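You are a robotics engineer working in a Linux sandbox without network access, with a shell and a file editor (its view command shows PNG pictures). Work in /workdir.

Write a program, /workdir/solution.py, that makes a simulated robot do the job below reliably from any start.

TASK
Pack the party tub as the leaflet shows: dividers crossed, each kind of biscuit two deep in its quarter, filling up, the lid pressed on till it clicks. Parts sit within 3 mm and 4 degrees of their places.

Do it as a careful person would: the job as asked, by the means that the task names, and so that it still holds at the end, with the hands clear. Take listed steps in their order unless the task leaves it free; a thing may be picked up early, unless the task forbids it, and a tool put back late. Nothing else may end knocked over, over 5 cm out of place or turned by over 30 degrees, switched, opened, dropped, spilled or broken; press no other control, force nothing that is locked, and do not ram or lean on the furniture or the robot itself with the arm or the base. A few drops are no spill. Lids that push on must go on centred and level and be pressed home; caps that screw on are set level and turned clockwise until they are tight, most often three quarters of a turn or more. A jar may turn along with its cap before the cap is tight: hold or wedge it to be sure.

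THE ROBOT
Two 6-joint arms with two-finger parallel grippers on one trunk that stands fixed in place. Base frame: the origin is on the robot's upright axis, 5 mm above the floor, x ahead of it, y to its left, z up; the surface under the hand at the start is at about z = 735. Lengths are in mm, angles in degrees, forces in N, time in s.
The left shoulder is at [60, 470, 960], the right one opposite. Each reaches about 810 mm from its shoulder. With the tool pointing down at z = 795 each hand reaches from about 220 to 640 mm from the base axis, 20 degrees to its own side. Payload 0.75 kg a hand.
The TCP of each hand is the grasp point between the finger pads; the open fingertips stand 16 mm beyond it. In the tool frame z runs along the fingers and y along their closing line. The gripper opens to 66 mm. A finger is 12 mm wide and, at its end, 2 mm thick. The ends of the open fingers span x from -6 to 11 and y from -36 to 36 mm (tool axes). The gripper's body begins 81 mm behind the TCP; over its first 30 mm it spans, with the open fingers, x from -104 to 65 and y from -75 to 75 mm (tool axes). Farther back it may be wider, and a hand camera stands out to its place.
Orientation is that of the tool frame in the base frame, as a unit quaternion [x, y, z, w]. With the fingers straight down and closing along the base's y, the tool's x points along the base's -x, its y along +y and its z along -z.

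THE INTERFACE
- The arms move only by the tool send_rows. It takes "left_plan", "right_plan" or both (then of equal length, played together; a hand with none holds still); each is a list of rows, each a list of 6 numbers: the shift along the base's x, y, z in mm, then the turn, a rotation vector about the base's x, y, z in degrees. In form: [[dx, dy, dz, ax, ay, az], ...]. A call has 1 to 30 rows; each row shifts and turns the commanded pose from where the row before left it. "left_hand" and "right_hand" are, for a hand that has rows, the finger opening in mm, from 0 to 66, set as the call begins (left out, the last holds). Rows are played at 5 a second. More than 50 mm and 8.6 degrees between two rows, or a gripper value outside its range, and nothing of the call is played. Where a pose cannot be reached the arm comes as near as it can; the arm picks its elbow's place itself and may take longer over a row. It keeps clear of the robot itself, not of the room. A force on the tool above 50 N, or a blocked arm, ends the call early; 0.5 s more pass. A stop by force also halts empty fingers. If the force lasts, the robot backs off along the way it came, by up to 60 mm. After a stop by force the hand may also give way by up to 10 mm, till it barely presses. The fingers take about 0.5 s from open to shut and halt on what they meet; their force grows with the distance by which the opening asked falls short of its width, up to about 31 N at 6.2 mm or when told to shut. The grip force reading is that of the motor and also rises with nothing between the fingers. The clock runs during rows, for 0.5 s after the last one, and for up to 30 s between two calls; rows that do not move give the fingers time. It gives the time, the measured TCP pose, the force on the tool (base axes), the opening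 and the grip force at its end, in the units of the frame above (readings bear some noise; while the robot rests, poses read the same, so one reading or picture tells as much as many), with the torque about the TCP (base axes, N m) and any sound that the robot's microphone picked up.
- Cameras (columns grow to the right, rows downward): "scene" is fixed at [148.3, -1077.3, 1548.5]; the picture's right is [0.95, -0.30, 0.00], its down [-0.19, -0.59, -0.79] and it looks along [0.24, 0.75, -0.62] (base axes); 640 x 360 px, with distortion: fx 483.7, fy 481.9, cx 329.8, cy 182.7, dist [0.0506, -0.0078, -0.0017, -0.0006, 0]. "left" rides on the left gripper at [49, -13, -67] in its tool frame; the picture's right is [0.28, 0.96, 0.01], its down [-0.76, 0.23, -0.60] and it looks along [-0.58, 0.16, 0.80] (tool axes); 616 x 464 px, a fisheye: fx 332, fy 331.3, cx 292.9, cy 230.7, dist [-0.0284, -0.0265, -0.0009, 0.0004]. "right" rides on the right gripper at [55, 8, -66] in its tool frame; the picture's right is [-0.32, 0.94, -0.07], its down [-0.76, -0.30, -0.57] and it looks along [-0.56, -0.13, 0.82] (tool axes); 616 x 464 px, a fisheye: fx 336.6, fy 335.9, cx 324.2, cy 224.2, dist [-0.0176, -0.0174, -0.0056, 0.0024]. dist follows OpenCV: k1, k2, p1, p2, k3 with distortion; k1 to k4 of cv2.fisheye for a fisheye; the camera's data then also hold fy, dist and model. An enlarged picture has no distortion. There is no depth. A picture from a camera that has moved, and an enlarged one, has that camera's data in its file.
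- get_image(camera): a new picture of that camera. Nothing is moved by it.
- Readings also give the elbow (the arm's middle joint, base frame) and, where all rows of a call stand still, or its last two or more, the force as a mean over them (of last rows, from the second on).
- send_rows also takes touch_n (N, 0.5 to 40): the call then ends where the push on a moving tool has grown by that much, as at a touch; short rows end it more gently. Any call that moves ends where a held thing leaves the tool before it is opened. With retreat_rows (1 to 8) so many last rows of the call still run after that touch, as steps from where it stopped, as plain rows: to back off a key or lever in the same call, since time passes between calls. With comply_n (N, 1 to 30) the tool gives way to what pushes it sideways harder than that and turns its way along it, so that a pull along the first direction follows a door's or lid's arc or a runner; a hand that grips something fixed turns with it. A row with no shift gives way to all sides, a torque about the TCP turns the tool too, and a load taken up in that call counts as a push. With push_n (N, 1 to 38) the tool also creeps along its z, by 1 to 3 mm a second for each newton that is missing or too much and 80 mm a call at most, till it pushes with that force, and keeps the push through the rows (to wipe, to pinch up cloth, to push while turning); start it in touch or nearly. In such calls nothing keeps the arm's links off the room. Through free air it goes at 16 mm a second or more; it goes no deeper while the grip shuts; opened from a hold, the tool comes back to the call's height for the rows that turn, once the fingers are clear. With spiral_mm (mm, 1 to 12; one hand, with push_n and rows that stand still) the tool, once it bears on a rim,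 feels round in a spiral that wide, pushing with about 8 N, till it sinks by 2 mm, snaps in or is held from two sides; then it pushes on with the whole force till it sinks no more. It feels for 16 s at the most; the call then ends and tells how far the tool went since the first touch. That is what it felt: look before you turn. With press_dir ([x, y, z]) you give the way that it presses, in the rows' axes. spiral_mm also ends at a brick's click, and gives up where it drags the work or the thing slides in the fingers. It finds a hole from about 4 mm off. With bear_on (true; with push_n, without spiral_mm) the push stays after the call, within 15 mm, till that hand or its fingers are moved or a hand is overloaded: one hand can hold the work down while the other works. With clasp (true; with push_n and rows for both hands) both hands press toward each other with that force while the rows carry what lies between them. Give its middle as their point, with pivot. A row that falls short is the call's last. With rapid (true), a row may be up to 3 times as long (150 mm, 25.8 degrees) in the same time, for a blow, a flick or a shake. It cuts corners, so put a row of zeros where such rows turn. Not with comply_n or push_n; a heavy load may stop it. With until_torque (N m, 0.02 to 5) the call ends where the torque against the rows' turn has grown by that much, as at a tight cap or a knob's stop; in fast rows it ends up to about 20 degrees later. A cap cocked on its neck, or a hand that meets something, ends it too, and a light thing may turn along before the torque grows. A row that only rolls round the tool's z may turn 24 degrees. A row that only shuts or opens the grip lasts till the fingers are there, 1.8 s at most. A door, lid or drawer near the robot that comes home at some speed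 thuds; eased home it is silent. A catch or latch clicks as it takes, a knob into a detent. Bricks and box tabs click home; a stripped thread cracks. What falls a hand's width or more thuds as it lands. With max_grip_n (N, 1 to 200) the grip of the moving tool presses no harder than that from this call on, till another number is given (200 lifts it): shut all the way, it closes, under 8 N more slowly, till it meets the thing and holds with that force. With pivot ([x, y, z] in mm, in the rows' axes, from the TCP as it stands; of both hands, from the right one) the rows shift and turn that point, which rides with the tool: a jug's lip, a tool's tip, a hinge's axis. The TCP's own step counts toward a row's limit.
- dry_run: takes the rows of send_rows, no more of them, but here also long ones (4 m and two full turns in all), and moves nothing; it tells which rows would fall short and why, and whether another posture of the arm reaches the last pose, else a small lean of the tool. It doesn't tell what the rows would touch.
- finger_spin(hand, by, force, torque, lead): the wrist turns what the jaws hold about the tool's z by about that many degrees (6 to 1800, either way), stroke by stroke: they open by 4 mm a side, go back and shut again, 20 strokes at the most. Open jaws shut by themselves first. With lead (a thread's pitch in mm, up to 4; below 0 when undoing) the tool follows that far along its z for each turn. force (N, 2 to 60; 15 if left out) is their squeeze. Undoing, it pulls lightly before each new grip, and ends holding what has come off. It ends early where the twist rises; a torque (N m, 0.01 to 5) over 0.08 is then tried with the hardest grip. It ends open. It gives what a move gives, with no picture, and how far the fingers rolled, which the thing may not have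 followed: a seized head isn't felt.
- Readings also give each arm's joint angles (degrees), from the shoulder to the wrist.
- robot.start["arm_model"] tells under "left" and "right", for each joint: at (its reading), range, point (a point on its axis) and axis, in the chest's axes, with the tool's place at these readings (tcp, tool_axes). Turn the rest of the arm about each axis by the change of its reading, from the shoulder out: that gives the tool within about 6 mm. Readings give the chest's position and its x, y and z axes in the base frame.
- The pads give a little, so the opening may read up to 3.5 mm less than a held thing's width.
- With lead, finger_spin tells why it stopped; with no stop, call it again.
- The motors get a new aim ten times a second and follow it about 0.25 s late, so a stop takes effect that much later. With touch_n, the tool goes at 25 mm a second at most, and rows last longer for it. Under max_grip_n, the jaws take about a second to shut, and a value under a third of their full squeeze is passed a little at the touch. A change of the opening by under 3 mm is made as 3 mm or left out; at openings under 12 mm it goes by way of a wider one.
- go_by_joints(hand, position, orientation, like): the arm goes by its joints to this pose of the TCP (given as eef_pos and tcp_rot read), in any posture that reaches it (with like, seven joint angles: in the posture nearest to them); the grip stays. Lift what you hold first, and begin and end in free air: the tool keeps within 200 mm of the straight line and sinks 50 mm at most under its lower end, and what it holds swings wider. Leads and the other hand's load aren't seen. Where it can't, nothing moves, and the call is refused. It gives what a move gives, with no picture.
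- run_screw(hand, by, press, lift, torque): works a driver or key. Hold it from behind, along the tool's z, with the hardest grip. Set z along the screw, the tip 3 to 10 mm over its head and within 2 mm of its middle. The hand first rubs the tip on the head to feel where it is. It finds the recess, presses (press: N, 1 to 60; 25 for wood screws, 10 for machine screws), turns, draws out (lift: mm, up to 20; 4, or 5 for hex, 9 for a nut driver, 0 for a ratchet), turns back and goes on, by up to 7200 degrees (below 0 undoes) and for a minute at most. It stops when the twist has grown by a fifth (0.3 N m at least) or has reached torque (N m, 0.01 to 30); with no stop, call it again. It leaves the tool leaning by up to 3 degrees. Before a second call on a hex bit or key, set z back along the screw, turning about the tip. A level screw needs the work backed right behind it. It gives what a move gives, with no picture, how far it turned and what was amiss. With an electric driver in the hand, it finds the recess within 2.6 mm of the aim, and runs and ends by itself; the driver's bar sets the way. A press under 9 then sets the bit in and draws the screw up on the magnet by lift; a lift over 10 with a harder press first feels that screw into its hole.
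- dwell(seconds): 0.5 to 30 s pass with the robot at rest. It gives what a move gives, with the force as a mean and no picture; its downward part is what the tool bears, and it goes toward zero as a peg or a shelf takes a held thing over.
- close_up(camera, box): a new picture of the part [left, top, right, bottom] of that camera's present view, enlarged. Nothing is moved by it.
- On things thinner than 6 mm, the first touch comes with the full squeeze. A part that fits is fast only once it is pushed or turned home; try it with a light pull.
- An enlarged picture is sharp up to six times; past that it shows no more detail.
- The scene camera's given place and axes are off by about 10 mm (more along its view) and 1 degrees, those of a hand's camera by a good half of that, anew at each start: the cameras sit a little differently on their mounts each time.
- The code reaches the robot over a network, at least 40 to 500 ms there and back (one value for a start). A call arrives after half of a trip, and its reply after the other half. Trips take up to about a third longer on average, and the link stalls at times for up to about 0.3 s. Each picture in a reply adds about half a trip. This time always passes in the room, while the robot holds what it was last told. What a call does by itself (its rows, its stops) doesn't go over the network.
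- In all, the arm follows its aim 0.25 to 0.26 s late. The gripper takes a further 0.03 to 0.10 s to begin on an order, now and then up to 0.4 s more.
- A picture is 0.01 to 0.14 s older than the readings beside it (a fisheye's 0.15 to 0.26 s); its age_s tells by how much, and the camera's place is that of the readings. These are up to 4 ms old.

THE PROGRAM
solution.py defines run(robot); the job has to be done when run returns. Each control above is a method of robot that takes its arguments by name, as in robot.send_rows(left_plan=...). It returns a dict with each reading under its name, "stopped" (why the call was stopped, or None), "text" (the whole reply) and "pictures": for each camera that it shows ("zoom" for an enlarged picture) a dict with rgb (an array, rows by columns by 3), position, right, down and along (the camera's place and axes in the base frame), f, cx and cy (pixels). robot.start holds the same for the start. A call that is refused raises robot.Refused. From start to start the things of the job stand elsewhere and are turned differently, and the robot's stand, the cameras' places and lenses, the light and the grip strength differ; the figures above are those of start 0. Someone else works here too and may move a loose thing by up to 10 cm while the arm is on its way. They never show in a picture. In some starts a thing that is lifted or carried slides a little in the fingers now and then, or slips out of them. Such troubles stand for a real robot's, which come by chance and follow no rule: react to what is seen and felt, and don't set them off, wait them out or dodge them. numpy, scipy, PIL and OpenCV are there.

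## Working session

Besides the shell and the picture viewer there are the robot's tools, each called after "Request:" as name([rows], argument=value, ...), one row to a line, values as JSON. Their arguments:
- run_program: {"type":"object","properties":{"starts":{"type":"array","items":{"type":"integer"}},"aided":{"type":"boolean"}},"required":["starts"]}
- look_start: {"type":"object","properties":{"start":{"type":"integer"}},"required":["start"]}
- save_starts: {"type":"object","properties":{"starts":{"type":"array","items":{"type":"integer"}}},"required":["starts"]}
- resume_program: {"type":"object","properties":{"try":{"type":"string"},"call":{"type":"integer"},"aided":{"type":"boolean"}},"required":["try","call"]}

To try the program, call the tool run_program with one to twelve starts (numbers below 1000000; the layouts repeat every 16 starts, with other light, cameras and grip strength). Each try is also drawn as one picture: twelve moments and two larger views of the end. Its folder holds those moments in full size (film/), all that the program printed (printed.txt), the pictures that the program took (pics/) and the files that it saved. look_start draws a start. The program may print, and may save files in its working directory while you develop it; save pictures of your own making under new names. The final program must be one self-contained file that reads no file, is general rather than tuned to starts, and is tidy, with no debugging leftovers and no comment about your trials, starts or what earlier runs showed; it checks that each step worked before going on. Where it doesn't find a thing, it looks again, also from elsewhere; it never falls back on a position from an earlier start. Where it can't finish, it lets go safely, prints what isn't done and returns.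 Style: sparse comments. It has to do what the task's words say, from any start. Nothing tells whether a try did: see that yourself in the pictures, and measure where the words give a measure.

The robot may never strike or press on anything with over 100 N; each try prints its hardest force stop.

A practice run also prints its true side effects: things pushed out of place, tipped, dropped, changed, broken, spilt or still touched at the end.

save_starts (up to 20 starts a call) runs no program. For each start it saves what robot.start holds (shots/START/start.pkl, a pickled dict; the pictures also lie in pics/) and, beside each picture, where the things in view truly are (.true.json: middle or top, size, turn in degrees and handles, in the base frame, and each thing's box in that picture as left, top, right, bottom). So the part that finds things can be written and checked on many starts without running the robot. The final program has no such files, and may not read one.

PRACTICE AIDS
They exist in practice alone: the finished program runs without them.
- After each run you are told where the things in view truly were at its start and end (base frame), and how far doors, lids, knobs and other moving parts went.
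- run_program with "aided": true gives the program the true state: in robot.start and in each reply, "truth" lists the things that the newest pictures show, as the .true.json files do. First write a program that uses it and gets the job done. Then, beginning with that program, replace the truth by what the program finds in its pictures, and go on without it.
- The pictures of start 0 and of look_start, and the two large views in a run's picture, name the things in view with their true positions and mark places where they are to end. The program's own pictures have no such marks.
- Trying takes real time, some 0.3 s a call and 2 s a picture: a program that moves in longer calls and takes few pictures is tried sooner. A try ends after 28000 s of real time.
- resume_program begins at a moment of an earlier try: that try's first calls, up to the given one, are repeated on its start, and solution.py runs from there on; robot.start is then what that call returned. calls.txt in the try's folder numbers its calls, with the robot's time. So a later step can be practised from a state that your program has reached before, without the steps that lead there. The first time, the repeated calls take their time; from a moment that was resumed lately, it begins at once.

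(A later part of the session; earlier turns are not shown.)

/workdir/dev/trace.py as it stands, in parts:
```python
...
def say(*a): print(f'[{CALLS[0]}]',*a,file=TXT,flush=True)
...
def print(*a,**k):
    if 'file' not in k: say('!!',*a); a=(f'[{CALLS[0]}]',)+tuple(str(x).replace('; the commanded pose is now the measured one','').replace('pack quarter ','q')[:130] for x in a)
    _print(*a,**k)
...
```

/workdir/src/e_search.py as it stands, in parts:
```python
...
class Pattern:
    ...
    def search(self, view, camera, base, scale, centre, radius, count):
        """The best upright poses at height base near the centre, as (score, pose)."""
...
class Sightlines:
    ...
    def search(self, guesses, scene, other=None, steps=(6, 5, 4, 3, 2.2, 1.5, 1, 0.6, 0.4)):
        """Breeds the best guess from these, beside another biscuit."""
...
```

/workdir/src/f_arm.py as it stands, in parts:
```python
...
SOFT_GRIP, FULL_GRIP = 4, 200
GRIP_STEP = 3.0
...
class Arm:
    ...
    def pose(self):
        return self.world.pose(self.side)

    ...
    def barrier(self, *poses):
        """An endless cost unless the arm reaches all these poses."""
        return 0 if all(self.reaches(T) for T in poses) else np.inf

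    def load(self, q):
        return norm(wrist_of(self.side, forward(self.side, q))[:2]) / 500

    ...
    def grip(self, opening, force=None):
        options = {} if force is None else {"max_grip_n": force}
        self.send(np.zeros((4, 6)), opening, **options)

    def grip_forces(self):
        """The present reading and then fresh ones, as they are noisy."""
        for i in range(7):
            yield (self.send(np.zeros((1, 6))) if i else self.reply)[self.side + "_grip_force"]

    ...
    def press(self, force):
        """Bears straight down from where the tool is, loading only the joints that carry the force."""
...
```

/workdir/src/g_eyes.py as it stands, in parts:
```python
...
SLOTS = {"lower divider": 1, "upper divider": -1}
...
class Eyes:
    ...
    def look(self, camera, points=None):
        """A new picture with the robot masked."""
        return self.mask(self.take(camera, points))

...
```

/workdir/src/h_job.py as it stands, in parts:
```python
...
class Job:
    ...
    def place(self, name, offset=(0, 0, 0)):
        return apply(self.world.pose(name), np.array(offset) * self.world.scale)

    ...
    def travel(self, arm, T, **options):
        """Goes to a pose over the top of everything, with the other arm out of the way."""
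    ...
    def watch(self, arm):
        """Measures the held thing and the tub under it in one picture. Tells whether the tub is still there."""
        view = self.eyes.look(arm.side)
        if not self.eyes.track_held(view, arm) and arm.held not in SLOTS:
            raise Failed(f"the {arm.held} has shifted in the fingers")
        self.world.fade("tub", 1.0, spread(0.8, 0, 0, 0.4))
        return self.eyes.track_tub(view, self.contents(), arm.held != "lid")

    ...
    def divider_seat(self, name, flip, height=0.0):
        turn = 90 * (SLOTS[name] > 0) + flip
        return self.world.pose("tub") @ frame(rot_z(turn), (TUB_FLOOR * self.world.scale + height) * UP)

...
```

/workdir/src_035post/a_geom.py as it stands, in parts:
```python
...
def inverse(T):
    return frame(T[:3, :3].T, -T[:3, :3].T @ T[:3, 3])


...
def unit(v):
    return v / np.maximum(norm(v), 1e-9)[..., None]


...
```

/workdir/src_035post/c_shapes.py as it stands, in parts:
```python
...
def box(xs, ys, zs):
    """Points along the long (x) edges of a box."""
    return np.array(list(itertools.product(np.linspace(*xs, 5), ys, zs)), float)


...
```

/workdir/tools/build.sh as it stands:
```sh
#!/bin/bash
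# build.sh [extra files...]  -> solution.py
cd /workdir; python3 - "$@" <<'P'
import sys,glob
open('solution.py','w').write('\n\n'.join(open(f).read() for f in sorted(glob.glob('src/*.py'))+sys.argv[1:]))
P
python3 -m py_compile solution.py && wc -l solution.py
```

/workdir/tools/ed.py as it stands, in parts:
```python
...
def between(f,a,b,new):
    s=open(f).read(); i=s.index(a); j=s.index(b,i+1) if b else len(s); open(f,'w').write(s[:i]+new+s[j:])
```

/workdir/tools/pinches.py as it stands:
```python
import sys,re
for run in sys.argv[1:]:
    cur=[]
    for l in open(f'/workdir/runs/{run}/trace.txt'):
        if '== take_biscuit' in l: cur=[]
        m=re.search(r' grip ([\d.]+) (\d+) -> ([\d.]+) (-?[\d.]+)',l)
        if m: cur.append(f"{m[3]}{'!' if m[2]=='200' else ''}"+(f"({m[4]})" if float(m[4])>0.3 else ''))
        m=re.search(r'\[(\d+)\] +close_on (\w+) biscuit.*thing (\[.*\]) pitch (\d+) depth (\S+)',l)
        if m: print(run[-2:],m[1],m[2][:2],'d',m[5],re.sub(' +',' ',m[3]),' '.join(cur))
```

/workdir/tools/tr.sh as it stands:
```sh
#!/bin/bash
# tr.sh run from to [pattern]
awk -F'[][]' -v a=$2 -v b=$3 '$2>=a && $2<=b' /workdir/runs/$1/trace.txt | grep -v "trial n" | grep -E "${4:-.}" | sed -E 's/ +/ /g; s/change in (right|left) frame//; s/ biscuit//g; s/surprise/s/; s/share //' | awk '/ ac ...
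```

```bash
cd /workdir && cat > dev/steps.py <<'E'
import pickle,glob,sys,numpy as np,collections
for run in sorted(glob.glob('runs/037_*')):
    L=pickle.load(open(run+'/log.pkl','rb')); last={}
    H=collections.defaultdict(list)
    for i,(n,k,r) in enumerate(L):
        for s in('left','right'):
            if s+'_hand' in k and s in last and abs(last[s]-k[s+'_hand']-2.04)<0.02:
                H[s].append((i,last[s],r[s+'_opening'],r[s+'_grip_force']))
            if s+'_opening' in r: last[s]=r[s+'_opening']
    for s,h in H.items():
        d=np.array([a-b for _,a,b,f in h if f<0.25])
        print(run[-7:],s,len(h),'steps',np.round(np.percentile(d[d>1],[0,50,100]),2),'none',sorted(set(a for _,a,b,f in h if a-b<1 and f<.25)))
E
python3 dev/steps.py; python3 - <<'E'
import pickle
L=pickle.load(open('/workdir/runs/037_start79/log.pkl','rb'))
for i in (387,388): print(L[i][1].get('right_hand'),L[i][2]['text'][:900]); print()
E
tools/tr.sh 037_start79 645 670 | grep -E "grip|close"; python3 tools/pinches.py 037_start{73,74,75,76,77,78,79,80,81,82} | cut -c1-200
```

```text
start73 right 40 steps [2.8 3.1 3.1] none []
start73 left 8 steps [2.8 3.1 3.1] none []
start74 right 36 steps [3. 3. 3.] none []
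start74 left 8 steps [3. 3. 3.] none []
start75 right 36 steps [2.9 3.  3. ] none []
start75 left 8 steps [3. 3. 3.] none []
start76 right 36 steps [2.8 3.1 3.1] none []
start76 left 16 steps [2.8  3.05 3.1 ] none []
start77 left 33 steps [2.8 2.9 3.2] none []
start77 right 38 steps [2.9 2.9 3.1] none []
start78 left 28 steps [3. 3. 3.] none []
start78 right 16 steps [3. 3. 3.] none []
start79 right 195 steps [2.8 2.9 3.3] none [49.0]
start79 left 13 steps [2.8 2.9 3.3] none []
start80 left 24 steps [2.9 3.  3.1] none []
start80 right 28 steps [2.9 3.  3.1] none []
start81 right 40 steps [3. 3. 3.] none []
start82 right 40 steps [2.7 3.1 3.1] none []
start82 left 8 steps [3.  3.1 3.1] none []
49.76 time_s: 619.4
left_eef_pos: [315.2, 468.6, 981.5]
left_tcp_rot: [-0.007, 1.0, -0.015, 0.009]
left_force: [0.9, -1.5, -8.0]
left_mean force: [1.09, -1.02, -8.45]
left_moment: [0.1, -0.36, -0.02]
left_opening: 52.9
left_grip_force: 0.0
left_joint angles: [-1.1, -18.1, 0.0, 124.1, 1.8, 73.1, -0.8]
left_elbow: [23.0, 468.9, 1264.1]
right_eef_pos: [342.6, -6.0, 765.3]
right_tcp_rot: [-0.389, 0.921, 0.008, -0.006]
right_force: [12.8, 20.1, -6.7]
right_mean force: [10.87, 17.54, -6.73]
right_moment: [-0.36, 0.18, 0.02]
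right_opening: 49.0
right_grip_force: 0.0
right_joint angles: [58.2, 52.2, 0.0, 63.8, 1.4, 64.0, 11.7]
right_elbow: [204.1, -237.1, 1096.9]
right joints allow a turn about the tool's z of: [160.0, -180.0]
chest position: [-0.1, -0.0, 960.0]
chest axes: [[1.0, 0.0, 0.0], [0.0, 1.0, 0.0], [0.0, 0.0, 1.0]]

46.96 time_s: 620.9
left_eef_pos: [315.2, 468.6, 981.5]
left_tcp_rot: [-0.007, 1.0, -0.015, 0.009]
left_force: [0.8, -1.5, -8.3]
left_mean force: [0.75, -0.92, -8.68]
left_moment: [0.1, -0.37, -0.03]
left_opening: 52.9
left_grip_force: 0.1
left_joint angles: [-1.1, -18.1, 0.0, 124.1, 1.8, 73.1, -0.8]
left_elbow: [23.0, 468.9, 1264.1]
right_eef_pos: [342.6, -6.0, 765.3]
right_tcp_rot: [-0.389, 0.921, 0.008, -0.006]
right_force: [12.3, 19.5, -6.2]
right_mean force: [12.37, 20.21, -6.25]
right_moment: [-0.36, 0.14, 0.0]
right_opening: 49.0
right_grip_force: 0.2
right_joint angles: [58.2, 52.2, 0.0, 63.8, 1.4, 64.0, 11.7]
right_elbow: [204.1, -237.1, 1096.9]
right joints allow a turn about the tool's z of: [160.0, -180.0]
chest position: [-0.1, -0.0, 960.0]
chest axes: [[1.0, 0.0, 0.0], [0.0, 1.0, 0.0], [0.0, 0.0, 1.0]]

[645] grip 53.0 -> 52.9 0.0
[659] grip 57.3 200 -> 57.6 0.0
[660] grip 55.6 200 -> 54.7 0.0
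[661] grip 52.7 200 -> 51.8 0.1
[662] grip 49.8 200 -> 48.6 0.1
[663] grip 46.6 200 -> 45.7 0.1
[664] grip 43.7 200 -> 43.6 3.2
[670] close_on pandan 15 tips in thing [ 0.2 -0.4 4.7] pitch 15 depth -0.4 F 3.2
73 112 bu d 0.3 [-0.2 -2.5 4.3] 49.0! 45.9! 43.1! 40.6!(1.6)
73 141 bu d 0.6 [ 0.7 -0.2 7.4] 48.7! 45.6! 42.8! 40.6!(2.6)
73 176 st d 0.6 [-0.8 -0.6 5.1] 49.0! 45.9! 43.1! 40.3!(1.1)
73 207 ch d 0.3 [-0.2 -0.4 6.1] 49.0! 45.9! 43.1! 40.6!(1.4)
73 233 ch d 0.3 [-1.3 -0.3 6.5] 48.7! 45.6! 42.8! 40.6!(2.2)
73 266 pa d 0.6 [-0.6 -1.5 2.9] 48.7! 45.6! 42.5! 40.3!(1.6)
73 293 bu d 0.3 [-0.2 -0.6 5.6] 49.0! 45.9! 43.1! 40.6!(1.7)
73 319 bu d 0.3 [-0.2 -0.6 4.9] 49.0! 45.9! 43.1! 40.6!(1.9)
73 350 st d 0.9 [0.1 0.7 6.7] 48.7! 45.6! 42.5! 40.0!(1.1)
73 381 ch d 0.6 [0.3 0.5 7.7] 48.7! 45.6! 42.8! 40.3!(1.4)
73 406 ch d 0.3 [-0.5 -1.2 5.8] 49.0! 45.9! 43.1! 40.6!(1.5)
73 436 pa d 0.3 [1.9 1.1 7.7] 48.7! 45.6! 42.5! 40.6!(2.8)
74 113 bu d 0.4 [2.4 0.2 6.9] 50.7! 47.7! 44.7! 42.3!(1.9)
74 155 st d 0.4 [-1.2 -1.0 5.1] 51.0! 48.0! 45.0! 42.3!(0.7)
74 183 pa d 0.4 [1.1 2.2 7.3] 51.0! 48.0! 45.0! 42.3!(0.8)
74 228 ch d 0.5 [0.7 1.9 7.5] 51.0! 48.0! 45.0! 42.3!(1.1)
74 260 bu d 0.4 [-1.7 1.1 6.9] 51.0! 48.0! 45.0! 42.3!(1.5)
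74 289 bu d 0.1 [-0.8 -0.7 5.9] 51.0! 48.0! 45.0! 42.6!(2.0)
74 318 st d 0.7 [-0.2 0.8 7.1] 50.4! 47.4! 44.4! 42.0!(1.2)
74 342 st d 0.4 [0.0 0.7 5.8] 51.0! 48.0! 45.0! 42.3!(1.2)
74 373 pa d 0.1 [ 0.1 -0.3 7.6] 51.0! 48.0! 45.0! 42.6!(1.7)
74 403 pa d 0.1 [-1.2 0.1 5.0] 51.0! 48.0! 45.0! 42.6!(1.9)
74 433 ch d 0.4 [-0.4 -0.1 6.1] 51.0! 48.0! 45.0! 42.3!(0.6)
75 112 bu d 0.1 [-0.5 -2.4 4.7] 48.8! 45.8! 42.8! 40.2!(0.7)
75 151 st d 1.7 [-0.7 -0.3 4.1] 48.0! 45.0! 42.0! 39.2!(0.6) 44.2! 41.2! 38.6!(0.7)
75 179 pa d 0.3 [-1.4 -0.1 4.8] 48.6! 45.6! 42.6! 40.0!(1.0)
75 220 ch d 0.5 [-0.5 0.6 5.8] 48.0! 45.0! 42.0! 39.8!(2.1)
75 254 bu d 0.8 [0.5 0.8 6.9] 47.8! 44.8! 41.8! 39.5!(1.8)
75 287 st d 1.1 [1.7 2.4 8.7] 48.0! 45.0! 42.0! 39.2!(0.6)
75 320 pa d 0.8 [-0.2 -0.7 6.5] 48.0! 45.0! 42.0! 39.5!(1.5)
75 348 pa d 0.6 [0.5 0.6 6.9] 48.0! 45.0! 42.0! 39.7!(1.3)
75 379 ch d 0.8 [-0.4 1.0 6.6] 48.0! 45.0! 42.0! 39.5!(1.4)
75 408 ch d 0.9 [-1.5 -2.3 3.7] 48.7! 45.7! 42.7! 39.8! 44.8! 41.8! 39.4!(1.9)
76 118 bu d 0.8 [1.0 1.4 6.3] 50.9! 48.1! 45.0! 42.5!(1.6)
76 145 st d 1.2 [0.2 0.1 6.0] 50.9! 48.1! 45.0! 42.1!(0.6)
76 171 pa d 0.6 [0.6 0.5 7.8] 50.9! 48.1! 45.0! 42.7!(2.4)
76 195 pa d 0.1 [1.3 0.5 6.5] 51.7! 48.8! 45.7! 43.2!(1.5)
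76 225 ch d 0.5 [ 0.9 -1.1 6.3] 50.9! 48.1! 45.0! 42.8!(2.4)
76 251 ch d 0.5 [-1.1 -0.8 5.7] 50.9! 48.1! 45.0! 42.8!(2.9)
76 280 bu d 0.3 [-1.0 0.8 4.7] 51.8! 48.8! 45.7! 43.0!(1.2)
76 305 bu d 0.1 [-0.6 -0.3 5.9] 51.8! 48.8! 45.7! 43.2!(1.4)
76 331 st d 1.0 [0.6 3.0 6.0] 50.9! 48.1! 45.0! 42.3!(1.3)
76 359 pa d 0.6 [0.4 0.5 8.0] 50.9! 48.1! 45.0! 42.7!(2.4)
76 387 pa d 0.5 [-0.7 -1.9 5.9] 50.9! 48.1! 45.0! 42.8!(2.5)
76 417 ch d 0.5 [-0.5 -0.5 6.3] 51.7! 48.8! 45.7! 42.8!(0.4)
76 443 ch d 0.6 [0.0 0.5 5.3] 50.8! 47.9! 44.8! 42.7!(3.0)
77 115 bu d 1.1 [ 0.8 -0.8 5.8] 47.1! 43.9! 41.1! 38.2! 42.1! 39.3! 37.4!(3.0)
77 142 bu d 0.8 [-0.1 -0.5 4.7] 46.0! 42.9! 40.0! 37.7!(2.7)
77 171 st d 1.2 [-0.1 -0.2 6.7] 46.0! 42.9! 40.0! 37.2!(0.7)
77 208 st d 1.7 [-0.8 -2.4 0.9] 46.8! 43.7! 40.8! 38.0!(0.7) 42.1! 39.0! 36.7!(2.4)
77 253 ch d 0.6 [0.9 0.2 8.2] 46.0! 42.9! 40.0! 37.7!(1.6)
77 278 ch d 0.1 [0.4 1.6 5.4] 46.8! 43.7! 40.8! 38.2!(1.2)
77 304 pa d 0.6 [0.6 0.2 5.9] 46.0! 42.9! 40.0! 37.7!(2.0)
77 338 bu d 0.9 [-0.2 0.2 6.5] 46.8! 43.7! 40.8! 38.0! 42.9! 39.8! 37.4!(0.8)
77 366 bu d 0.1 [-1.5 -0.9 4.8] 46.8! 43.7! 40.8! 38.2!(1.2)
77 391 bu d 0.6 [-0.3 -0.9 4.7] 46.0! 42.9! 40.0! 37.7!(2.2)
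77 423 st d 1.0 [ 0.7 -1.0 5.6] 46.0! 42.9! 40.0! 37.2!(0.7)
77 449 st d 1.0 [0.5 0.8 5.4] 45.8! 42.9! 39.8! 37.2!(1.3)
77 476 ch d 0.5 [ 0.8 -0.4 6.1] 46.0! 42.9! 40.0! 37.7!(1.8)
77 504 ch d 0.5 [-0.4 -0.0 5.2] 46.0! 42.9! 40.0! 37.7!(2.0)
77 534 pa d 0.2 [ 1.5 -0.1 6.5] 52.8! 49.7! 46.8! 43.7! 40.8! 38.0!(1.0)
77 559 pa d 0.2 [-0.0 -0.1 5.1] 46.8! 43.7! 40.8! 38.0!(0.9)
78 120 bu d 0.6 [-0.6 0.8 5.0] 48.0! 45.0! 42.0! 39.3!(0.9)
78 153 st d 0.6 [ 0.8 -1.5 6.6] 48.0! 45.0! 42.0! 39.3!(1.4)
78 180 st d 0.6 [-0.3 -0.7 5.7] 48.0! 45.0! 42.0! 39.3!(0.5)
78 208 pa d 0.2 [-0.1 1.0 5.8] 48.0! 45.0! 42.0! 39.6!(2.4)
78 236 ch d 0.2 [-0.3 0.1 5.8] 48.0! 45.0! 42.0! 39.6!(2.2)
78 267 bu d 0.5 [ 0.0 -0.3 6.6] 47.7! 44.7! 41.7! 39.3!(2.0)
78 298 st d 0.5 [-0.2 0.0 6.1] 48.0! 45.0! 42.0! 39.3!(0.8)
78 326 st d 0.8 [0.3 0.5 6.6] 47.7! 44.7! 41.7! 39.0!(0.8)
78 353 pa d 0.5 [0.5 1.1 6.7] 48.0! 45.0! 42.0! 39.3!(1.6)
78 381 pa d 0.2 [-0.6 -2.1 1.7] 48.0! 45.0! 42.0! 39.6!(2.8)
78 411 ch d 0.5 [-1.2 1.0 4.2] 48.0! 45.0! 42.0! 39.3!(1.4)
79 114 bu d 0.2 [-0.8 -0.3 5.4] 51.5! 48.6! 45.7! 43.2!(2.3)
79 163 st d 0.2 [1.4 0.3 6.5] 51.8! 49.0! 45.7! 43.2!(0.8)
79 199 pa d 0.5 [-1.4 -2.2 3.8] 51.1! 47.9! 45.0! 42.8!(3.5)
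79 227 ch d 0.1 [-0.7 -0.4 4.2] 51.1! 47.9! 45.0! 43.2!(3.5)
79 258 bu d 0.5 [-1.1 -0.0 4.3] 51.1! 47.9! 45.0! 42.8!(2.7)
79 284 bu d 0.5 [-0.2 -0.9 4.2] 51.1! 47.9! 45.0! 42.8!(3.6)
79 313 st d 0.1 [-0.7 1.2 6.8] 58.0! 54.7! 51.8! 49.0! 45.7! 43.2!(1.4)
79 338 st d 0.5 [1.0 0.3 4.8] 50.8! 47.9! 45.0! 42.8!(2.7)
79 367 pa d 0.5 [-0.6 0.5 6.1] 51.1! 47.9! 45.0! 42.8!(3.6)
79 409 pa d -5.7 [0.5 0.6 8.9] 51.8! 49.0! 49.0! 49.0! 49.0! 49.0! 49.0! 49.0! 49.0! 49.0! 49.0! 49.0! 49.0! 49.0! 49.0! 49.0! 49.0! 49.0! 49.0! 49.0! 49.0! 49.0! 49.0! 49.0!
79 444 pa d -5.7 [-1.2 -2.1 3.5] 58.0! 54.7! 51.8! 49.0! 49.0! 49.0! 49.0! 49.0! 49.0! 49.0! 49.0! 49.0! 49.0! 49.0! 49.0! 49.0! 49.0! 49.0! 49.0! 49.0! 49.0! 49.0! 49.0! 49.0!
79 487 pa d -5.7 [-0.6 0.0 7.0] 58.0! 54.7! 51.8! 49.0! 49.0! 49.0! 49.0! 49.0! 49.0! 49.0! 49.0! 49.0! 49.0! 49.0! 49.0! 49.0! 49.0! 49.0! 49.0! 49.0! 49.0! 49.0! 49.0! 49.0!
79 527 pa d -5.8 [-0.5 0.4 7.6] 58.0! 54.7! 51.8! 49.0! 49.0! 49.0! 49.0! 49.0! 49.0! 49.0! 49.0! 49.0! 49.0! 49.0! 49.0! 49.0! 49.0! 49.0! 49.0! 49.0! 49.0! 49.0! 49.0! 49.0!
79 566 pa d -5.8 [ 0.8 -0.2 3.3] 58.0! 54.7! 51.8! 49.0! 49.0! 49.0! 49.0! 49.0! 49.0! 49.0! 49.0! 49.0! 49.0! 49.0! 49.0! 49.0! 49.0! 49.0! 49.0! 49.0! 49.0! 49.0! 49.0! 49.0!
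79 606 pa d -5.8 [0.4 1.1 5.2] 58.0! 54.7! 51.8! 49.0! 49.0! 49.0! 49.0! 49.0! 49.0! 49.0! 49.0! 49.0! 49.0! 49.0! 49.0! 49.0! 49.0! 49.0! 49.0! 49.0! 49.0! 49.0! 49.0! 49.0!
79 644 pa d -5.8 [ 0.6 -0.4 4.2] 58.0! 54.7! 51.8! 49.0! 49.0! 49.0! 49.0! 49.0! 49.0! 49.0! 49.0! 49.0! 49.0! 49.0! 49.0! 49.0! 49.0! 49.0! 49.0! 49.0! 49.0! 49.0! 49.0! 49.0!
79 670 pa d -0.4 [ 0.2 -0.4 4.7] 57.6! 54.7! 51.8! 48.6! 45.7! 43.6!(3.2)
79 704 ch d -0.0 [-0.3 2.3 8.3] 51.8! 48.6! 45.7! 43.2!(2.1)
80 113 bu d 0.4 [-0.4 0.3 4.9] 47.0! 44.0! 41.0! 39.0!(3.4)
80 144 st d 0.5 [ 0.6 -0.1 7.4] 47.6! 44.5! 41.6! 38.9!(0.8)
80 168 st d 0.4 [-1.2 -0.7 4.6] 47.9! 44.9! 41.9! 39.0!(0.8)
80 197 ch d 0.7 [ 0.8 -0.3 6.1] 47.0! 44.0! 41.0! 38.7!(2.5)
80 223 ch d 0.6 [ 0.3 -0.1 5.3] 47.0! 44.0! 41.0! 38.8!(2.6)
80 251 pa d 0.2 [0.4 1.2 6.7] 47.9! 44.8! 41.8! 39.2!(1.3)
80 278 bu d 0.2 [-0.3 0.5 4.6] 47.7! 44.7! 41.7! 39.2!(1.3)
80 307 st d 1.1 [-2.1 0.9 5.1] 47.0! 44.0! 41.0! 38.3!(1.2)
80 333 st d 1.0 [ 0.7 -0.1 5.9] 47.0! 44.0! 41.0! 38.4!(1.6)
80 361 ch d 0.8 [-1.2 0.8 5.7] 47.0! 44.0! 41.0! 38.6!(2.0)
80 387 ch d 0.6 [ 0.5 -0.1 5.8] 47.0! 44.0! 41.0! 38.8!(2.7)
80 416 pa d 0.4 [ 0.9 -0.5 6.3] 47.6! 44.5! 41.6! 39.0!(1.3)
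80 441 pa d 0.4 [-0.1 -0.4 6.2] 47.9! 44.8! 41.8! 39.0!(1.0)
81 108 bu d 0.5 [1.4 0.8 8.0] 50.9! 47.9! 44.9! 42.6!(2.1)
81 135 st d 0.3 [-1.5 -0.7 6.0] 51.6! 48.6! 45.6! 42.8!(0.9)
81 164 ch d 0.4 [ 0.7 -0.8 6.0] 50.8! 47.8! 44.8! 42.7!(3.4)
81 194 pa d 0.7 [-0.8 0.0 6.9] 50.7! 47.7! 44.7! 42.4!(2.5)
81 220 bu d 0.3 [-0.0 -0.5 4.7] 51.0! 48.0! 45.0! 42.8!(2.3)
81 247 st d 0.9 [-1.0 1.9 6.7] 50.8! 47.8! 44.8! 42.2!(1.9)
81 273 st d 0.6 [1.1 0.5 7.2] 51.0! 48.0! 45.0! 42.4!(1.4)
81 299 ch d 0.3 [-0.0 1.3 6.6] 51.0! 48.0! 45.0! 42.7!(1.9)
81 324 ch d 0.4 [-1.7 -0.8 5.8] 50.7! 47.7! 44.7! 42.6!(3.1)
81 353 pa d 0.7 [0.6 0.4 5.8] 50.6! 47.6! 44.6! 42.3!(2.0)
82 112 bu d 0.4 [-1.0 -1.0 4.8] 49.0! 45.9! 42.8! 40.8!(2.2)
82 138 bu d 0.7 [-0.0 -0.5 6.2] 49.0! 45.9! 42.8! 40.5!(1.6)
82 168 st d 0.1 [-0.8 -2.2 5.3] 49.6! 46.6! 43.5! 41.1!(0.9)
82 198 ch d 0.1 [-0.5 0.3 7.0] 49.0! 45.9! 42.8! 41.1!(1.6)
82 230 pa d 0.3 [ 1.7 -2.0 7.0] 49.0! 45.9! 42.8! 40.8!(1.6)
82 256 pa d 0.0 [-0.2 0.4 4.8] 49.0! 45.9! 42.8! 41.1!(2.5)
82 286 bu d 0.4 [-0.0 -0.2 6.9] 49.0! 45.9! 42.8! 40.8!(1.9)
82 314 bu d 0.1 [-0.6 -1.6 6.6] 49.0! 45.9! 42.8! 41.1!(2.3)
82 347 st d 0.4 [-0.5 -0.5 4.1] 49.0! 45.9! 42.8! 40.8!(1.6)
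82 374 ch d 0.3 [ 0.2 -1.5 4.7] 49.0! 45.9! 42.8! 40.8!(2.2)
82 404 pa d 0.0 [ 1.9 -0.0 5.1] 49.0! 45.9! 42.8! 41.1!(2.7)
82 429 pa d 0.0 [-0.4 -0.9 6.5] 49.0! 45.9! 42.8! 41.1!(2.4)
```

```bash
cd /workdir && grep -hE "TUB est|PLACE pa|LID est" runs/037_start76/trace.txt | sed -E 's/ +/ /g; s/ t0//g' | tail -9 | cut -c1-330; echo; grep -hE "TUB est|PLACE pa|LID est" runs/037_start79/trace.txt | sed -E 's/ +/ /g; s/ t0//g' | tail -9 | cut -c1-330
```

```text
[202] PLACE pa r L 0 [-0.8 0.1 3.5] tilt 2 pitch 2 room 0.3 toolx [-1.0 -0.0]
[206] TUB est bu [-0.6 -0.5]; st [ 0.2 -0.1]; pa [-0.2 -0.1] | true pa z4 [-0.4 0.4]; st z4 [0.4 0.4]; bu z4 [-0.6 -0.4]
[263] TUB est bu [-0.7 -0.6]; st [ 0.2 -0.1]?; pa [-0.3 -0.1]; ch [-0.7 -0.3] | true ch z4 [-1.4 0.6]; pa z4 [-0.4 0.4]; st z4 [0.4 0.4]; bu z4 [-0.6 -0.4]
[315] TUB est bu [0.0 0.7]; st [ 0.2 -0.1]; pa [-0.3 -0.2]; ch [-0.6 -0.4] | true ch z4 [-1.4 0.6]; pa z4 [-0.4 0.4]; st z4 [0.4 0.4]; bu z17 [0.4 0.6]; bu z4 [-0.6 -0.4]
[342] TUB est bu [0.2 0.7]; st [-0.5 0.6]; pa [-0.2 -0.1]; ch [-0.6 -0.3] | true ch z4 [-1.4 0.6]; pa z4 [-0.4 0.4]; st z17 [0.4 0.4]; st z4 [0.4 0.4]; bu z17 [0.4 0.6]; bu z4 [-0.6 -0.4]
[396] PLACE pa r L 1 [-1.0 0.2 3.6] tilt 0 pitch 0 room 3.9 toolx [-1.0 -0.0]
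[400] TUB est bu [0.1 0.7]; st [-0.5 0.6]?; pa [-0.6 2.1]; ch [-0.7 -0.2] | true ch z4 [-1.4 0.6]; pa z17 [-0.4 3.4]; pa z4 [0.6 0.4]; st z17 [0.4 0.4]; st z4 [0.4 0.4]; bu z17 [0.4 0.6]; bu z4 [-0.6 -0.4]
[453] TUB est bu [0.2 0.6]; st [-0.5 0.6]?; pa [-0.7 2.1]; ch [-1.3 0.1] | true ch z17 [-1.4 0.6]; ch z4 [-1.4 0.6]; pa z17 [-0.4 3.4]; pa z4 [0.6 0.4]; st z17 [0.4 0.4]; st z4 [0.4 0.4]; bu z17 [0.4 0.6]; bu z4 [-0.6 -0.4]
[474] LID est True [ 0.3 -0.3 1.5 -0.0 0.2 -0.1] | true [0.0 0.0 2.3] 1.0 0

[207] PLACE pa r L 0 [-0.8 -0.2 7.3] tilt 6 pitch 9 room 0.3 toolx [-1.0 0.0]
[211] TUB est bu [-0.2 0.1]; st [ 0.4 -1.5]?; pa [-1.1 -0.4] | true pa z4 [-1.2 -0.4]; st z4 [-0.0 -1.8]; bu z4 [0.2 0.3]
[242] TUB est bu [-0.2 0.0]; st [ 0.3 -1.4]?; pa [-1.1 -0.4]; ch [-0.8 -1.1] | true ch z4 [-0.5 -1.3]; pa z4 [-1.2 -0.4]; st z4 [-0.0 -1.8]; bu z4 [0.2 0.3]
[294] TUB est bu [ 0.4 -0.6]; st [ 0.3 -1.4]; pa [-1.1 -0.4]; ch [-0.7 -1.0] | true ch z4 [-0.5 -1.3]; pa z4 [-1.2 -0.4]; st z4 [-0.0 -1.8]; bu z4 [0.2 0.3]; bu z17 [ 0.3 -0.7]
[348] TUB est bu [ 0.3 -0.7]; st [ 0.3 -0.2]; pa [-1.1 -0.3]; ch [-0.7 -1.0] | true ch z4 [-0.5 -1.3]; pa z4 [-1.2 -0.4]; st z4 [-0.0 -1.8]; st z17 [0.7 0.3]; bu z4 [0.2 0.3]; bu z17 [ 0.3 -0.7]
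[678] PLACE pa r L 1 [0.4 0.5 6.0] tilt 9 pitch 0 room 3.9 toolx [-1.0 0.0]
[682] TUB est bu [ 0.3 -0.7]; st [ 0.3 -0.2]?; pa [-0.2 -1.3]; ch [-0.6 -0.9] | true ch z4 [-0.5 -1.3]; pa z4 [-2.2 -0.6]; pa z17 [-0.0 -1.3]; st z4 [-0.0 -1.8]; st z17 [0.7 0.3]; bu z4 [0.2 0.3]; bu z17 [ 0.3 -0.7]
[714] TUB est bu [ 0.4 -0.8]; st [ 0.3 -0.1]?; pa [-0.2 -1.4]; ch [-0.6 -0.6] | true ch z4 [-0.5 -1.3]; ch z17 [-0.7 -0.3]; pa z4 [-2.2 -0.6]; pa z17 [-0.0 -1.3]; st z4 [-0.0 -1.8]; st z17 [0.7 0.3]; bu z4 [0.2 0.3]; bu z17 [ 0.3 -0.7]
[735] LID est True [ 0.2 -0.3 1.5 0.4 0.1 -0.1] | true [-1.0 0.0 1.4] 0.0 0
```

```bash
cd /workdir && cat tools/ed.py && python3 - <<'E'
import sys; sys.path.insert(0,'tools')
from ed import *
between('src/f_arm.py','        start = width + 2.1\n','    def press(self','''        start, left_out = width + 2.1, 0
        for _ in range(24):
            before = self.opening
            steps = (before - start) / GRIP_STEP
            if steps < -0.5 or abs(steps - round(steps)) > 0.23:
                self.grip(start + GRIP_STEP * np.ceil(steps + 1), FULL_GRIP)
                continue
            # asked for less than its least step, the gripper makes that step, or none, and bears down no further
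            self.grip(before - (0.68 + 0.05 * left_out) * GRIP_STEP, FULL_GRIP)
            if next(self.grip_forces()) > 0.25 and np.mean(list(self.grip_forces())) > 0.5:
                return
            left_out = (left_out + 1) * (before - self.opening < 1)
            start -= steps < 0.5 and not left_out

''')
E
sed -n '/def pinch/,/def press/p' src/f_arm.py | tail -8
for r in runs/0{15,16,17,18,19,2,3}*; do [ -f $r/printed.txt ] && grep -H "cross the div\|divider" $r/printed.txt | head -2; done | cut -c6-170 | head -60; echo; grep -l "fit_divider upper" runs/*/trace.txt | sed 's/.*start//; s/\/.*//' | sort -un | wc -l
```

```text
def sub(f,a,b,n=1):
    s=open(f).read(); assert s.count(a)>=1,(f,a); open(f,'w').write(s.replace(a,b) if n==0 else s.replace(a,b,n))
def between(f,a,b,new):
    s=open(f).read(); i=s.index(a); j=s.index(b,i+1) if b else len(s); open(f,'w').write(s[:i]+new+s[j:])
            # asked for less than its least step, the gripper makes that step, or none, and bears down no further
            self.grip(before - (0.68 + 0.05 * left_out) * GRIP_STEP, FULL_GRIP)
            if next(self.grip_forces()) > 0.25 and np.mean(list(self.grip_forces())) > 0.5:
                return
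            left_out = (left_out + 1) * (before - self.opening < 1)
            start -= steps < 0.5 and not left_out

    def press(self, force):
015_start0/printed.txt:{'stopped': None, 'text': "right hand would fall short: row 2 (row 2: the arm would meet the robot's body; short by 49.0 mm and 0.0 degrees; n
017_start3/printed.txt:[74] fit the upper divider: the upper divider stuck on its way down
017_start3/printed.txt:[87] fit the upper divider: the upper divider stuck on its way down
017_start5/printed.txt:[46] fit the lower divider: the lower divider stuck on its way down
017_start5/printed.txt:[57] fit the lower divider: the lower divider stuck on its way down
017_start6/printed.txt:[27] fit the lower divider: the lower divider has moved
017_start6/printed.txt:[67] fit the upper divider: the upper divider was not found
022_start33/printed.txt:[40] cross the dividers: the right arm was stopped: stopped in row 12 (right hand): the held thing left the tool
022_start33/printed.txt:[57] cross the dividers: the lower divider was not found
022_start35/printed.txt:[90] cross the dividers: the upper divider stuck on its way down
022_start35/printed.txt:[105] cross the dividers: the right arm did not get to its place
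023_start53/printed.txt:[53] cross the dividers: the lower divider stuck on its way down
036_start69/printed.txt:[64] cross the dividers: the lower divider is not to be seen in its place
036_start69/printed.txt:[70] cross the dividers: the lower divider is not to be seen in its place
036_start72/printed.txt:[58] cross the dividers: the lower divider stuck on its way down
036_start72/printed.txt:[79] cross the dividers: the lower divider stuck on its way down

54
```

```bash
cd /workdir && python3 - <<'E'
import glob,re,collections
ev=collections.defaultdict(set); full=set()
for f in sorted(glob.glob('runs/*/trace.txt')):
    st=int(re.search(r'start(\d+)',f).group(1)) if 'start' in f else -1
    last=None; n=0; t0=0
    for l in open(f):
        m=re.search(r'\[(\d+)\] +close_on (\w+ \w+|lid)',l)
        if m: last=m.group(2); n+=1; t0=int(m.group(1))
        if 'press_lid' in l: full.add(st)
        if ('STOPPED' in l and 'left the tool' in l) or ('!!' in l and 'has left the fingers' in l):
            ev[st].add((f[5:8],n,last.split()[-1][:3],int(re.search(r'\d+',l).group())-t0))
print(len(full))
for s in sorted(ev): print(s,sorted(ev[s])[:7])
E
```

```text
Traceback (most recent call last):
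  File "<stdin>", line 11, in <module>
AttributeError: 'NoneType' object has no attribute 'split'
```

```bash
cd /workdir && cat > tools/drops.py <<'E'
import glob,re,collections
ev=collections.defaultdict(set); full=set()
for f in sorted(glob.glob('runs/*/trace.txt')):
    st=int(re.search(r'start(\d+)',f).group(1)) if 'start' in f else -1
    last='?'; n=0; t0=0
    for l in open(f):
        m=re.search(r'\[(\d+)\] +close_on (lid|\w+ \w+)',l)
        if m: last=m.group(2); n+=1; t0=int(m.group(1))
        if 'press_lid' in l: full.add(st)
        if ('STOPPED' in l and 'left the tool' in l) or ('!!' in l and 'has left the fingers' in l):
            ev[st].add((f[5:8],n,last.split()[-1][:3],int(re.search(r'\d+',l).group())-t0))
print(len(full))
for s in sorted(ev): print(s,*['%s:%d:%s+%d'%e for e in sorted(ev[s])[:9]])
E
python3 tools/drops.py; ls runs/022_start33 runs/022_start33/film | head -30
```

```text
45
1 014:0:?+155
2 014:0:?+158
3 014:0:?+88
8 018:17:lid+2
10 018:12:bis+3
33 022:1:div+4
34 021:13:bis+3
36 021:15:bis+5
37 025:0:?+5 025:0:?+10 027:0:?+80 027:0:?+125 027:0:?+167 029:0:?+9 029:0:?+39 029:1:bis+26 029:1:bis+37
47 021:14:bis+3
49 023:7:bis+3 024:12:lid+2
52 034:3:bis+22 034:4:bis+18 034:9:bis+21 034:10:bis+25 034:11:bis+19
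56 034:3:bis+18 034:8:bis+24 034:9:bis+19 034:10:bis+47 035:3:bis+19 035:9:bis+18
61 023:27:bis+2 023:29:bis+2 023:71:bis+1 023:72:bis+2 023:109:bis+1 023:127:bis+2 023:134:bis+2 023:183:bis+1
62 035:4:bis+17 035:9:bis+19
65 035:3:bis+19 035:8:bis+18 036:16:bis+11
67 035:4:bis+18 035:16:bis+1 035:16:bis+3
68 035:4:bis+28 035:10:bis+18
69 035:15:bis+2 035:20:bis+1
71 035:10:bis+1 035:21:bis+7 036:13:bis+30 036:21:lid+3
72 035:3:bis+21 035:11:bis+4 036:3:div+3
73 037:13:bis+24
77 037:2:div+33 037:5:bis+31
79 037:5:bis+22
runs/022_start33:
calls.txt
film
film.png
log.pkl
pics
printed.txt
solution.py
trace.txt
views.pkl

runs/022_start33/film:
00_0s.png
01_23s.png
02_44s.png
03_63s.png
04_81s.png
05_99s.png
06_114s.png
07_140s.png
08_165s.png
09_197s.png
10_234s.png
11_269s.png
```

```bash
cd /workdir && cat tools/resume.py dev/revive.py; cat dev/x.py | head -40; W=150 tools/tr.sh 036_start72 33 60
```

```text
import sys,base64,pickle,zlib
run,call=sys.argv[1],int(sys.argv[2]); S=pickle.load(open(f'/workdir/runs/{run}/snaps.pkl','rb'))
open('/workdir/dev/state.py','w').write(open('/workdir/dev/revive.py').read()+f'''
import pickle,base64,zlib
STATE={base64.b64encode(zlib.compress(pickle.dumps((S[call],S['spots']))))!r}
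def restore(robot):
    robot.start=dict(robot.dwell(seconds=0.5),pictures={{c:robot.get_image(camera=c)['pictures'][c] for c in('scene','left','right')}})
    return load_state(Job(robot),*pickle.loads(zlib.decompress(base64.b64decode(STATE))))
''')
S=pickle.loads(zlib.decompress(S[call])); print(S['job']['stacks'],S['loose'],[a['held'] for a in S['arms'].values()])
def load_state(j,S,spots):
    import pickle,zlib
    S=pickle.loads(zlib.decompress(S)); j.world.__dict__.update(S['world']); j.__dict__.update(S['job']); j.spots=spots; j.last_used=j.arms[S['last']]
    for k,a in S['arms'].items(): j.arms[k].__dict__.update(a)
    e=j.eyes; e.loose=set(S['loose']); e.serial=itertools.count(50)
    for n,t in S['things'].items(): e.things[n]=globals()[t] if isinstance(t,str) else divider(t['slot'],t['channel']) if 'slot' in t else biscuit(n.split()[0],t['channel'],squash=np.diag([GIRTHS.get(n.split()[0],1)]*2+[1])-t['stretch'] if 'stretch' in t else 0)
    return j
def run(robot):
    j=restore(robot); W=41.3*j.world.scale
    def curve(arm,ds):
        out=[]
        for d in ds:
            arm.grip(W+3-d,200); o=arm.opening; arm.grip(o-2.05)
            out.append(f'{W-o+3:.1f}>{W-arm.opening:.1f}/{np.mean(list(arm.grip_forces(2))):.1f}'); arm.grip(W+10)
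            arm.go(arm.pose@frame(p=[0,2.5*(-1)**len(out),0]),step=3)
        print(*out[:9]); print(*out[9:]); j.rise(arm)
    D=[1.5]*8+[2.2]*5+[1.5]*2
    curve(j.left,D)
    def pinch(s,w): curve(s,D); raise Failed('x')
    Arm.pinch=pinch
    j.eyes.loose={n for n in j.eyes.loose if 'straw' not in n or j.place(n)[0]<270}
    for k in('strawberry','pandan','chocolate'):
        try: j.fetch_biscuit(j.order.index(k))
        except Failed as e: pass
    j.withdraw()

[33] slot_scores -> {1: ((2.9384112), (-6.0)), -1: ((0.6876728), (-2.5))}
[33] slot_scores -> {1: ((0.61063194), (2.5)), -1: ((1.6863775), (1.5))} =>  [-0.9 0.1 0.9 -0.3 0.3 -0.1] k 1.057
[33] identify_divider -> True
[34] go right calls 1 err [ 0.6 0.3 -0.2 0.1 0.1 -0.1] F [2.72, -1.51, 4.99]
[35] fit right lower divider n43/47 0.91 s 2.3 =>  [-2.7 -0.5 0.3 0.3 -0.1 0.1] k 1.059
[36] go right calls 1 err [-0.2 -1.2 -0.5 -0.3 -0.2 0.1] F [-11.14, 1.8, 3.48]
[38] go right calls 2 err [-0.4 0.1 0.1 0.1 0.1 0.1] F [6.99, -1.9, -0.88]
[39] fit right lower divider n43/45 0.96 s 1.9 =>  [ 0.2 0.1 1.8 -0.2 0.3 0.0] k 1.060
[40] grip 0.0 200 -> 2.2 27.8
[40] close_on lower divider tips in thing [-21.1 0.2 24.6] pitch 0 depth 41.6 F 27.8
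[40] == note_hold right lower divider
[41] fit right lower divider n30/35 0.86 s 2.0 =>  [ 0.2 -0.1 0.5 -0.4 0.2 0.3] k 1.059
[41] held lower divider True slide [0.0 0.0 0.0 0.0 0.1 0.0]
[43] == hover right
[44] go right calls 1 err [ 0.9 0.4 -0.5 0.1 0.2 -0.0] F [-13.02, -10.19, 0.16]
[45] fit right lower divider n26/35 0.74 s 1.1 =>  [ 0.0 -0.0 0.0 0.1 -0.0 -0.0] k 1.059
[45] held lower divider True slide [0.0 0.0 0.0 0.0 0.1 0.0]
[45] fit right tub n25/25 1.00 s 0.9 =>  [ 0.0 0.9 -0.8 0.0 -0.1 -0.2] k 1.059
[47] go right calls 2 err [-0.2 -0.0 -0.8 0.1 0.1 -0.1] F [-4.84, -4.03, 2.0]
[48] go right calls 1 err [-0.9 0.0 0.7 -0.1 0.1 -0.0] F [3.19, 2.17, 5.6]
[51] go right calls 3 err [ 0.4 0.3 0.5 -0.1 -0.1 0.0] F [13.57, 11.15, -3.54]
[52] fit right lower divider n27/35 0.77 s 1.4 =>  [ 0.1 -0.0 0.1 0.0 0.3 -0.0] k 1.058
[52] held lower divider True slide [0.0 0.0 0.1 0.0 0.3 0.0]
[52] fit right tub n22/22 1.00 s 1.6 =>  [ 1.2 0.2 -0.8 0.1 -0.1 -0.3] k 1.058
[56] go right calls 4 err [-0.2 0.8 -0.5 -0.1 -0.0 0.0] F [-9.23, -5.07, 5.38]
[58] !! cross the dividers: the lower divider stuck on its way down
[58] == recover
[59] == fit_divider lower divider
[59] == hover right
```

```bash
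cd /workdir && cat > dev/x.py <<'E'
_w0=Job.watch
def _w(s,arm):
    if arm.held in SLOTS:
        s.eyes.look('scene',s.place(arm.held,box((-95,95),(-30,30),(-25,80)))); say('SCENE',arm.held)
    return _w0(s,arm)
Job.watch=_w
_td=Job.take_divider
def _t9(s,name):
    arm=_td(s,name); w=s.world
    seat=lambda h,turn: s.divider_seat(name,s.flip+turn,h*w.scale)@inverse(w.pose(name,'right'))
    ray=unit((s.place('tub')-w.pose('scene camera')[:3,3])*[1,1,0])
    turn=min(range(-90,91,10),key=lambda t: arm.barrier(seat(60,t))+abs(t)/300-abs(seat(60,t)[:3,1]@ray))
    say('turn',turn)
    if turn:
        s.travel(arm,seat(60,turn),within=3); s.watch(arm)
    return arm
Job.take_divider=_t9
def _stop(s): pass
Job.pack_biscuits=Job.close_tub=_stop
E
tools/build.sh dev/x.py dev/trace.py
```

```text
2405 solution.py
```

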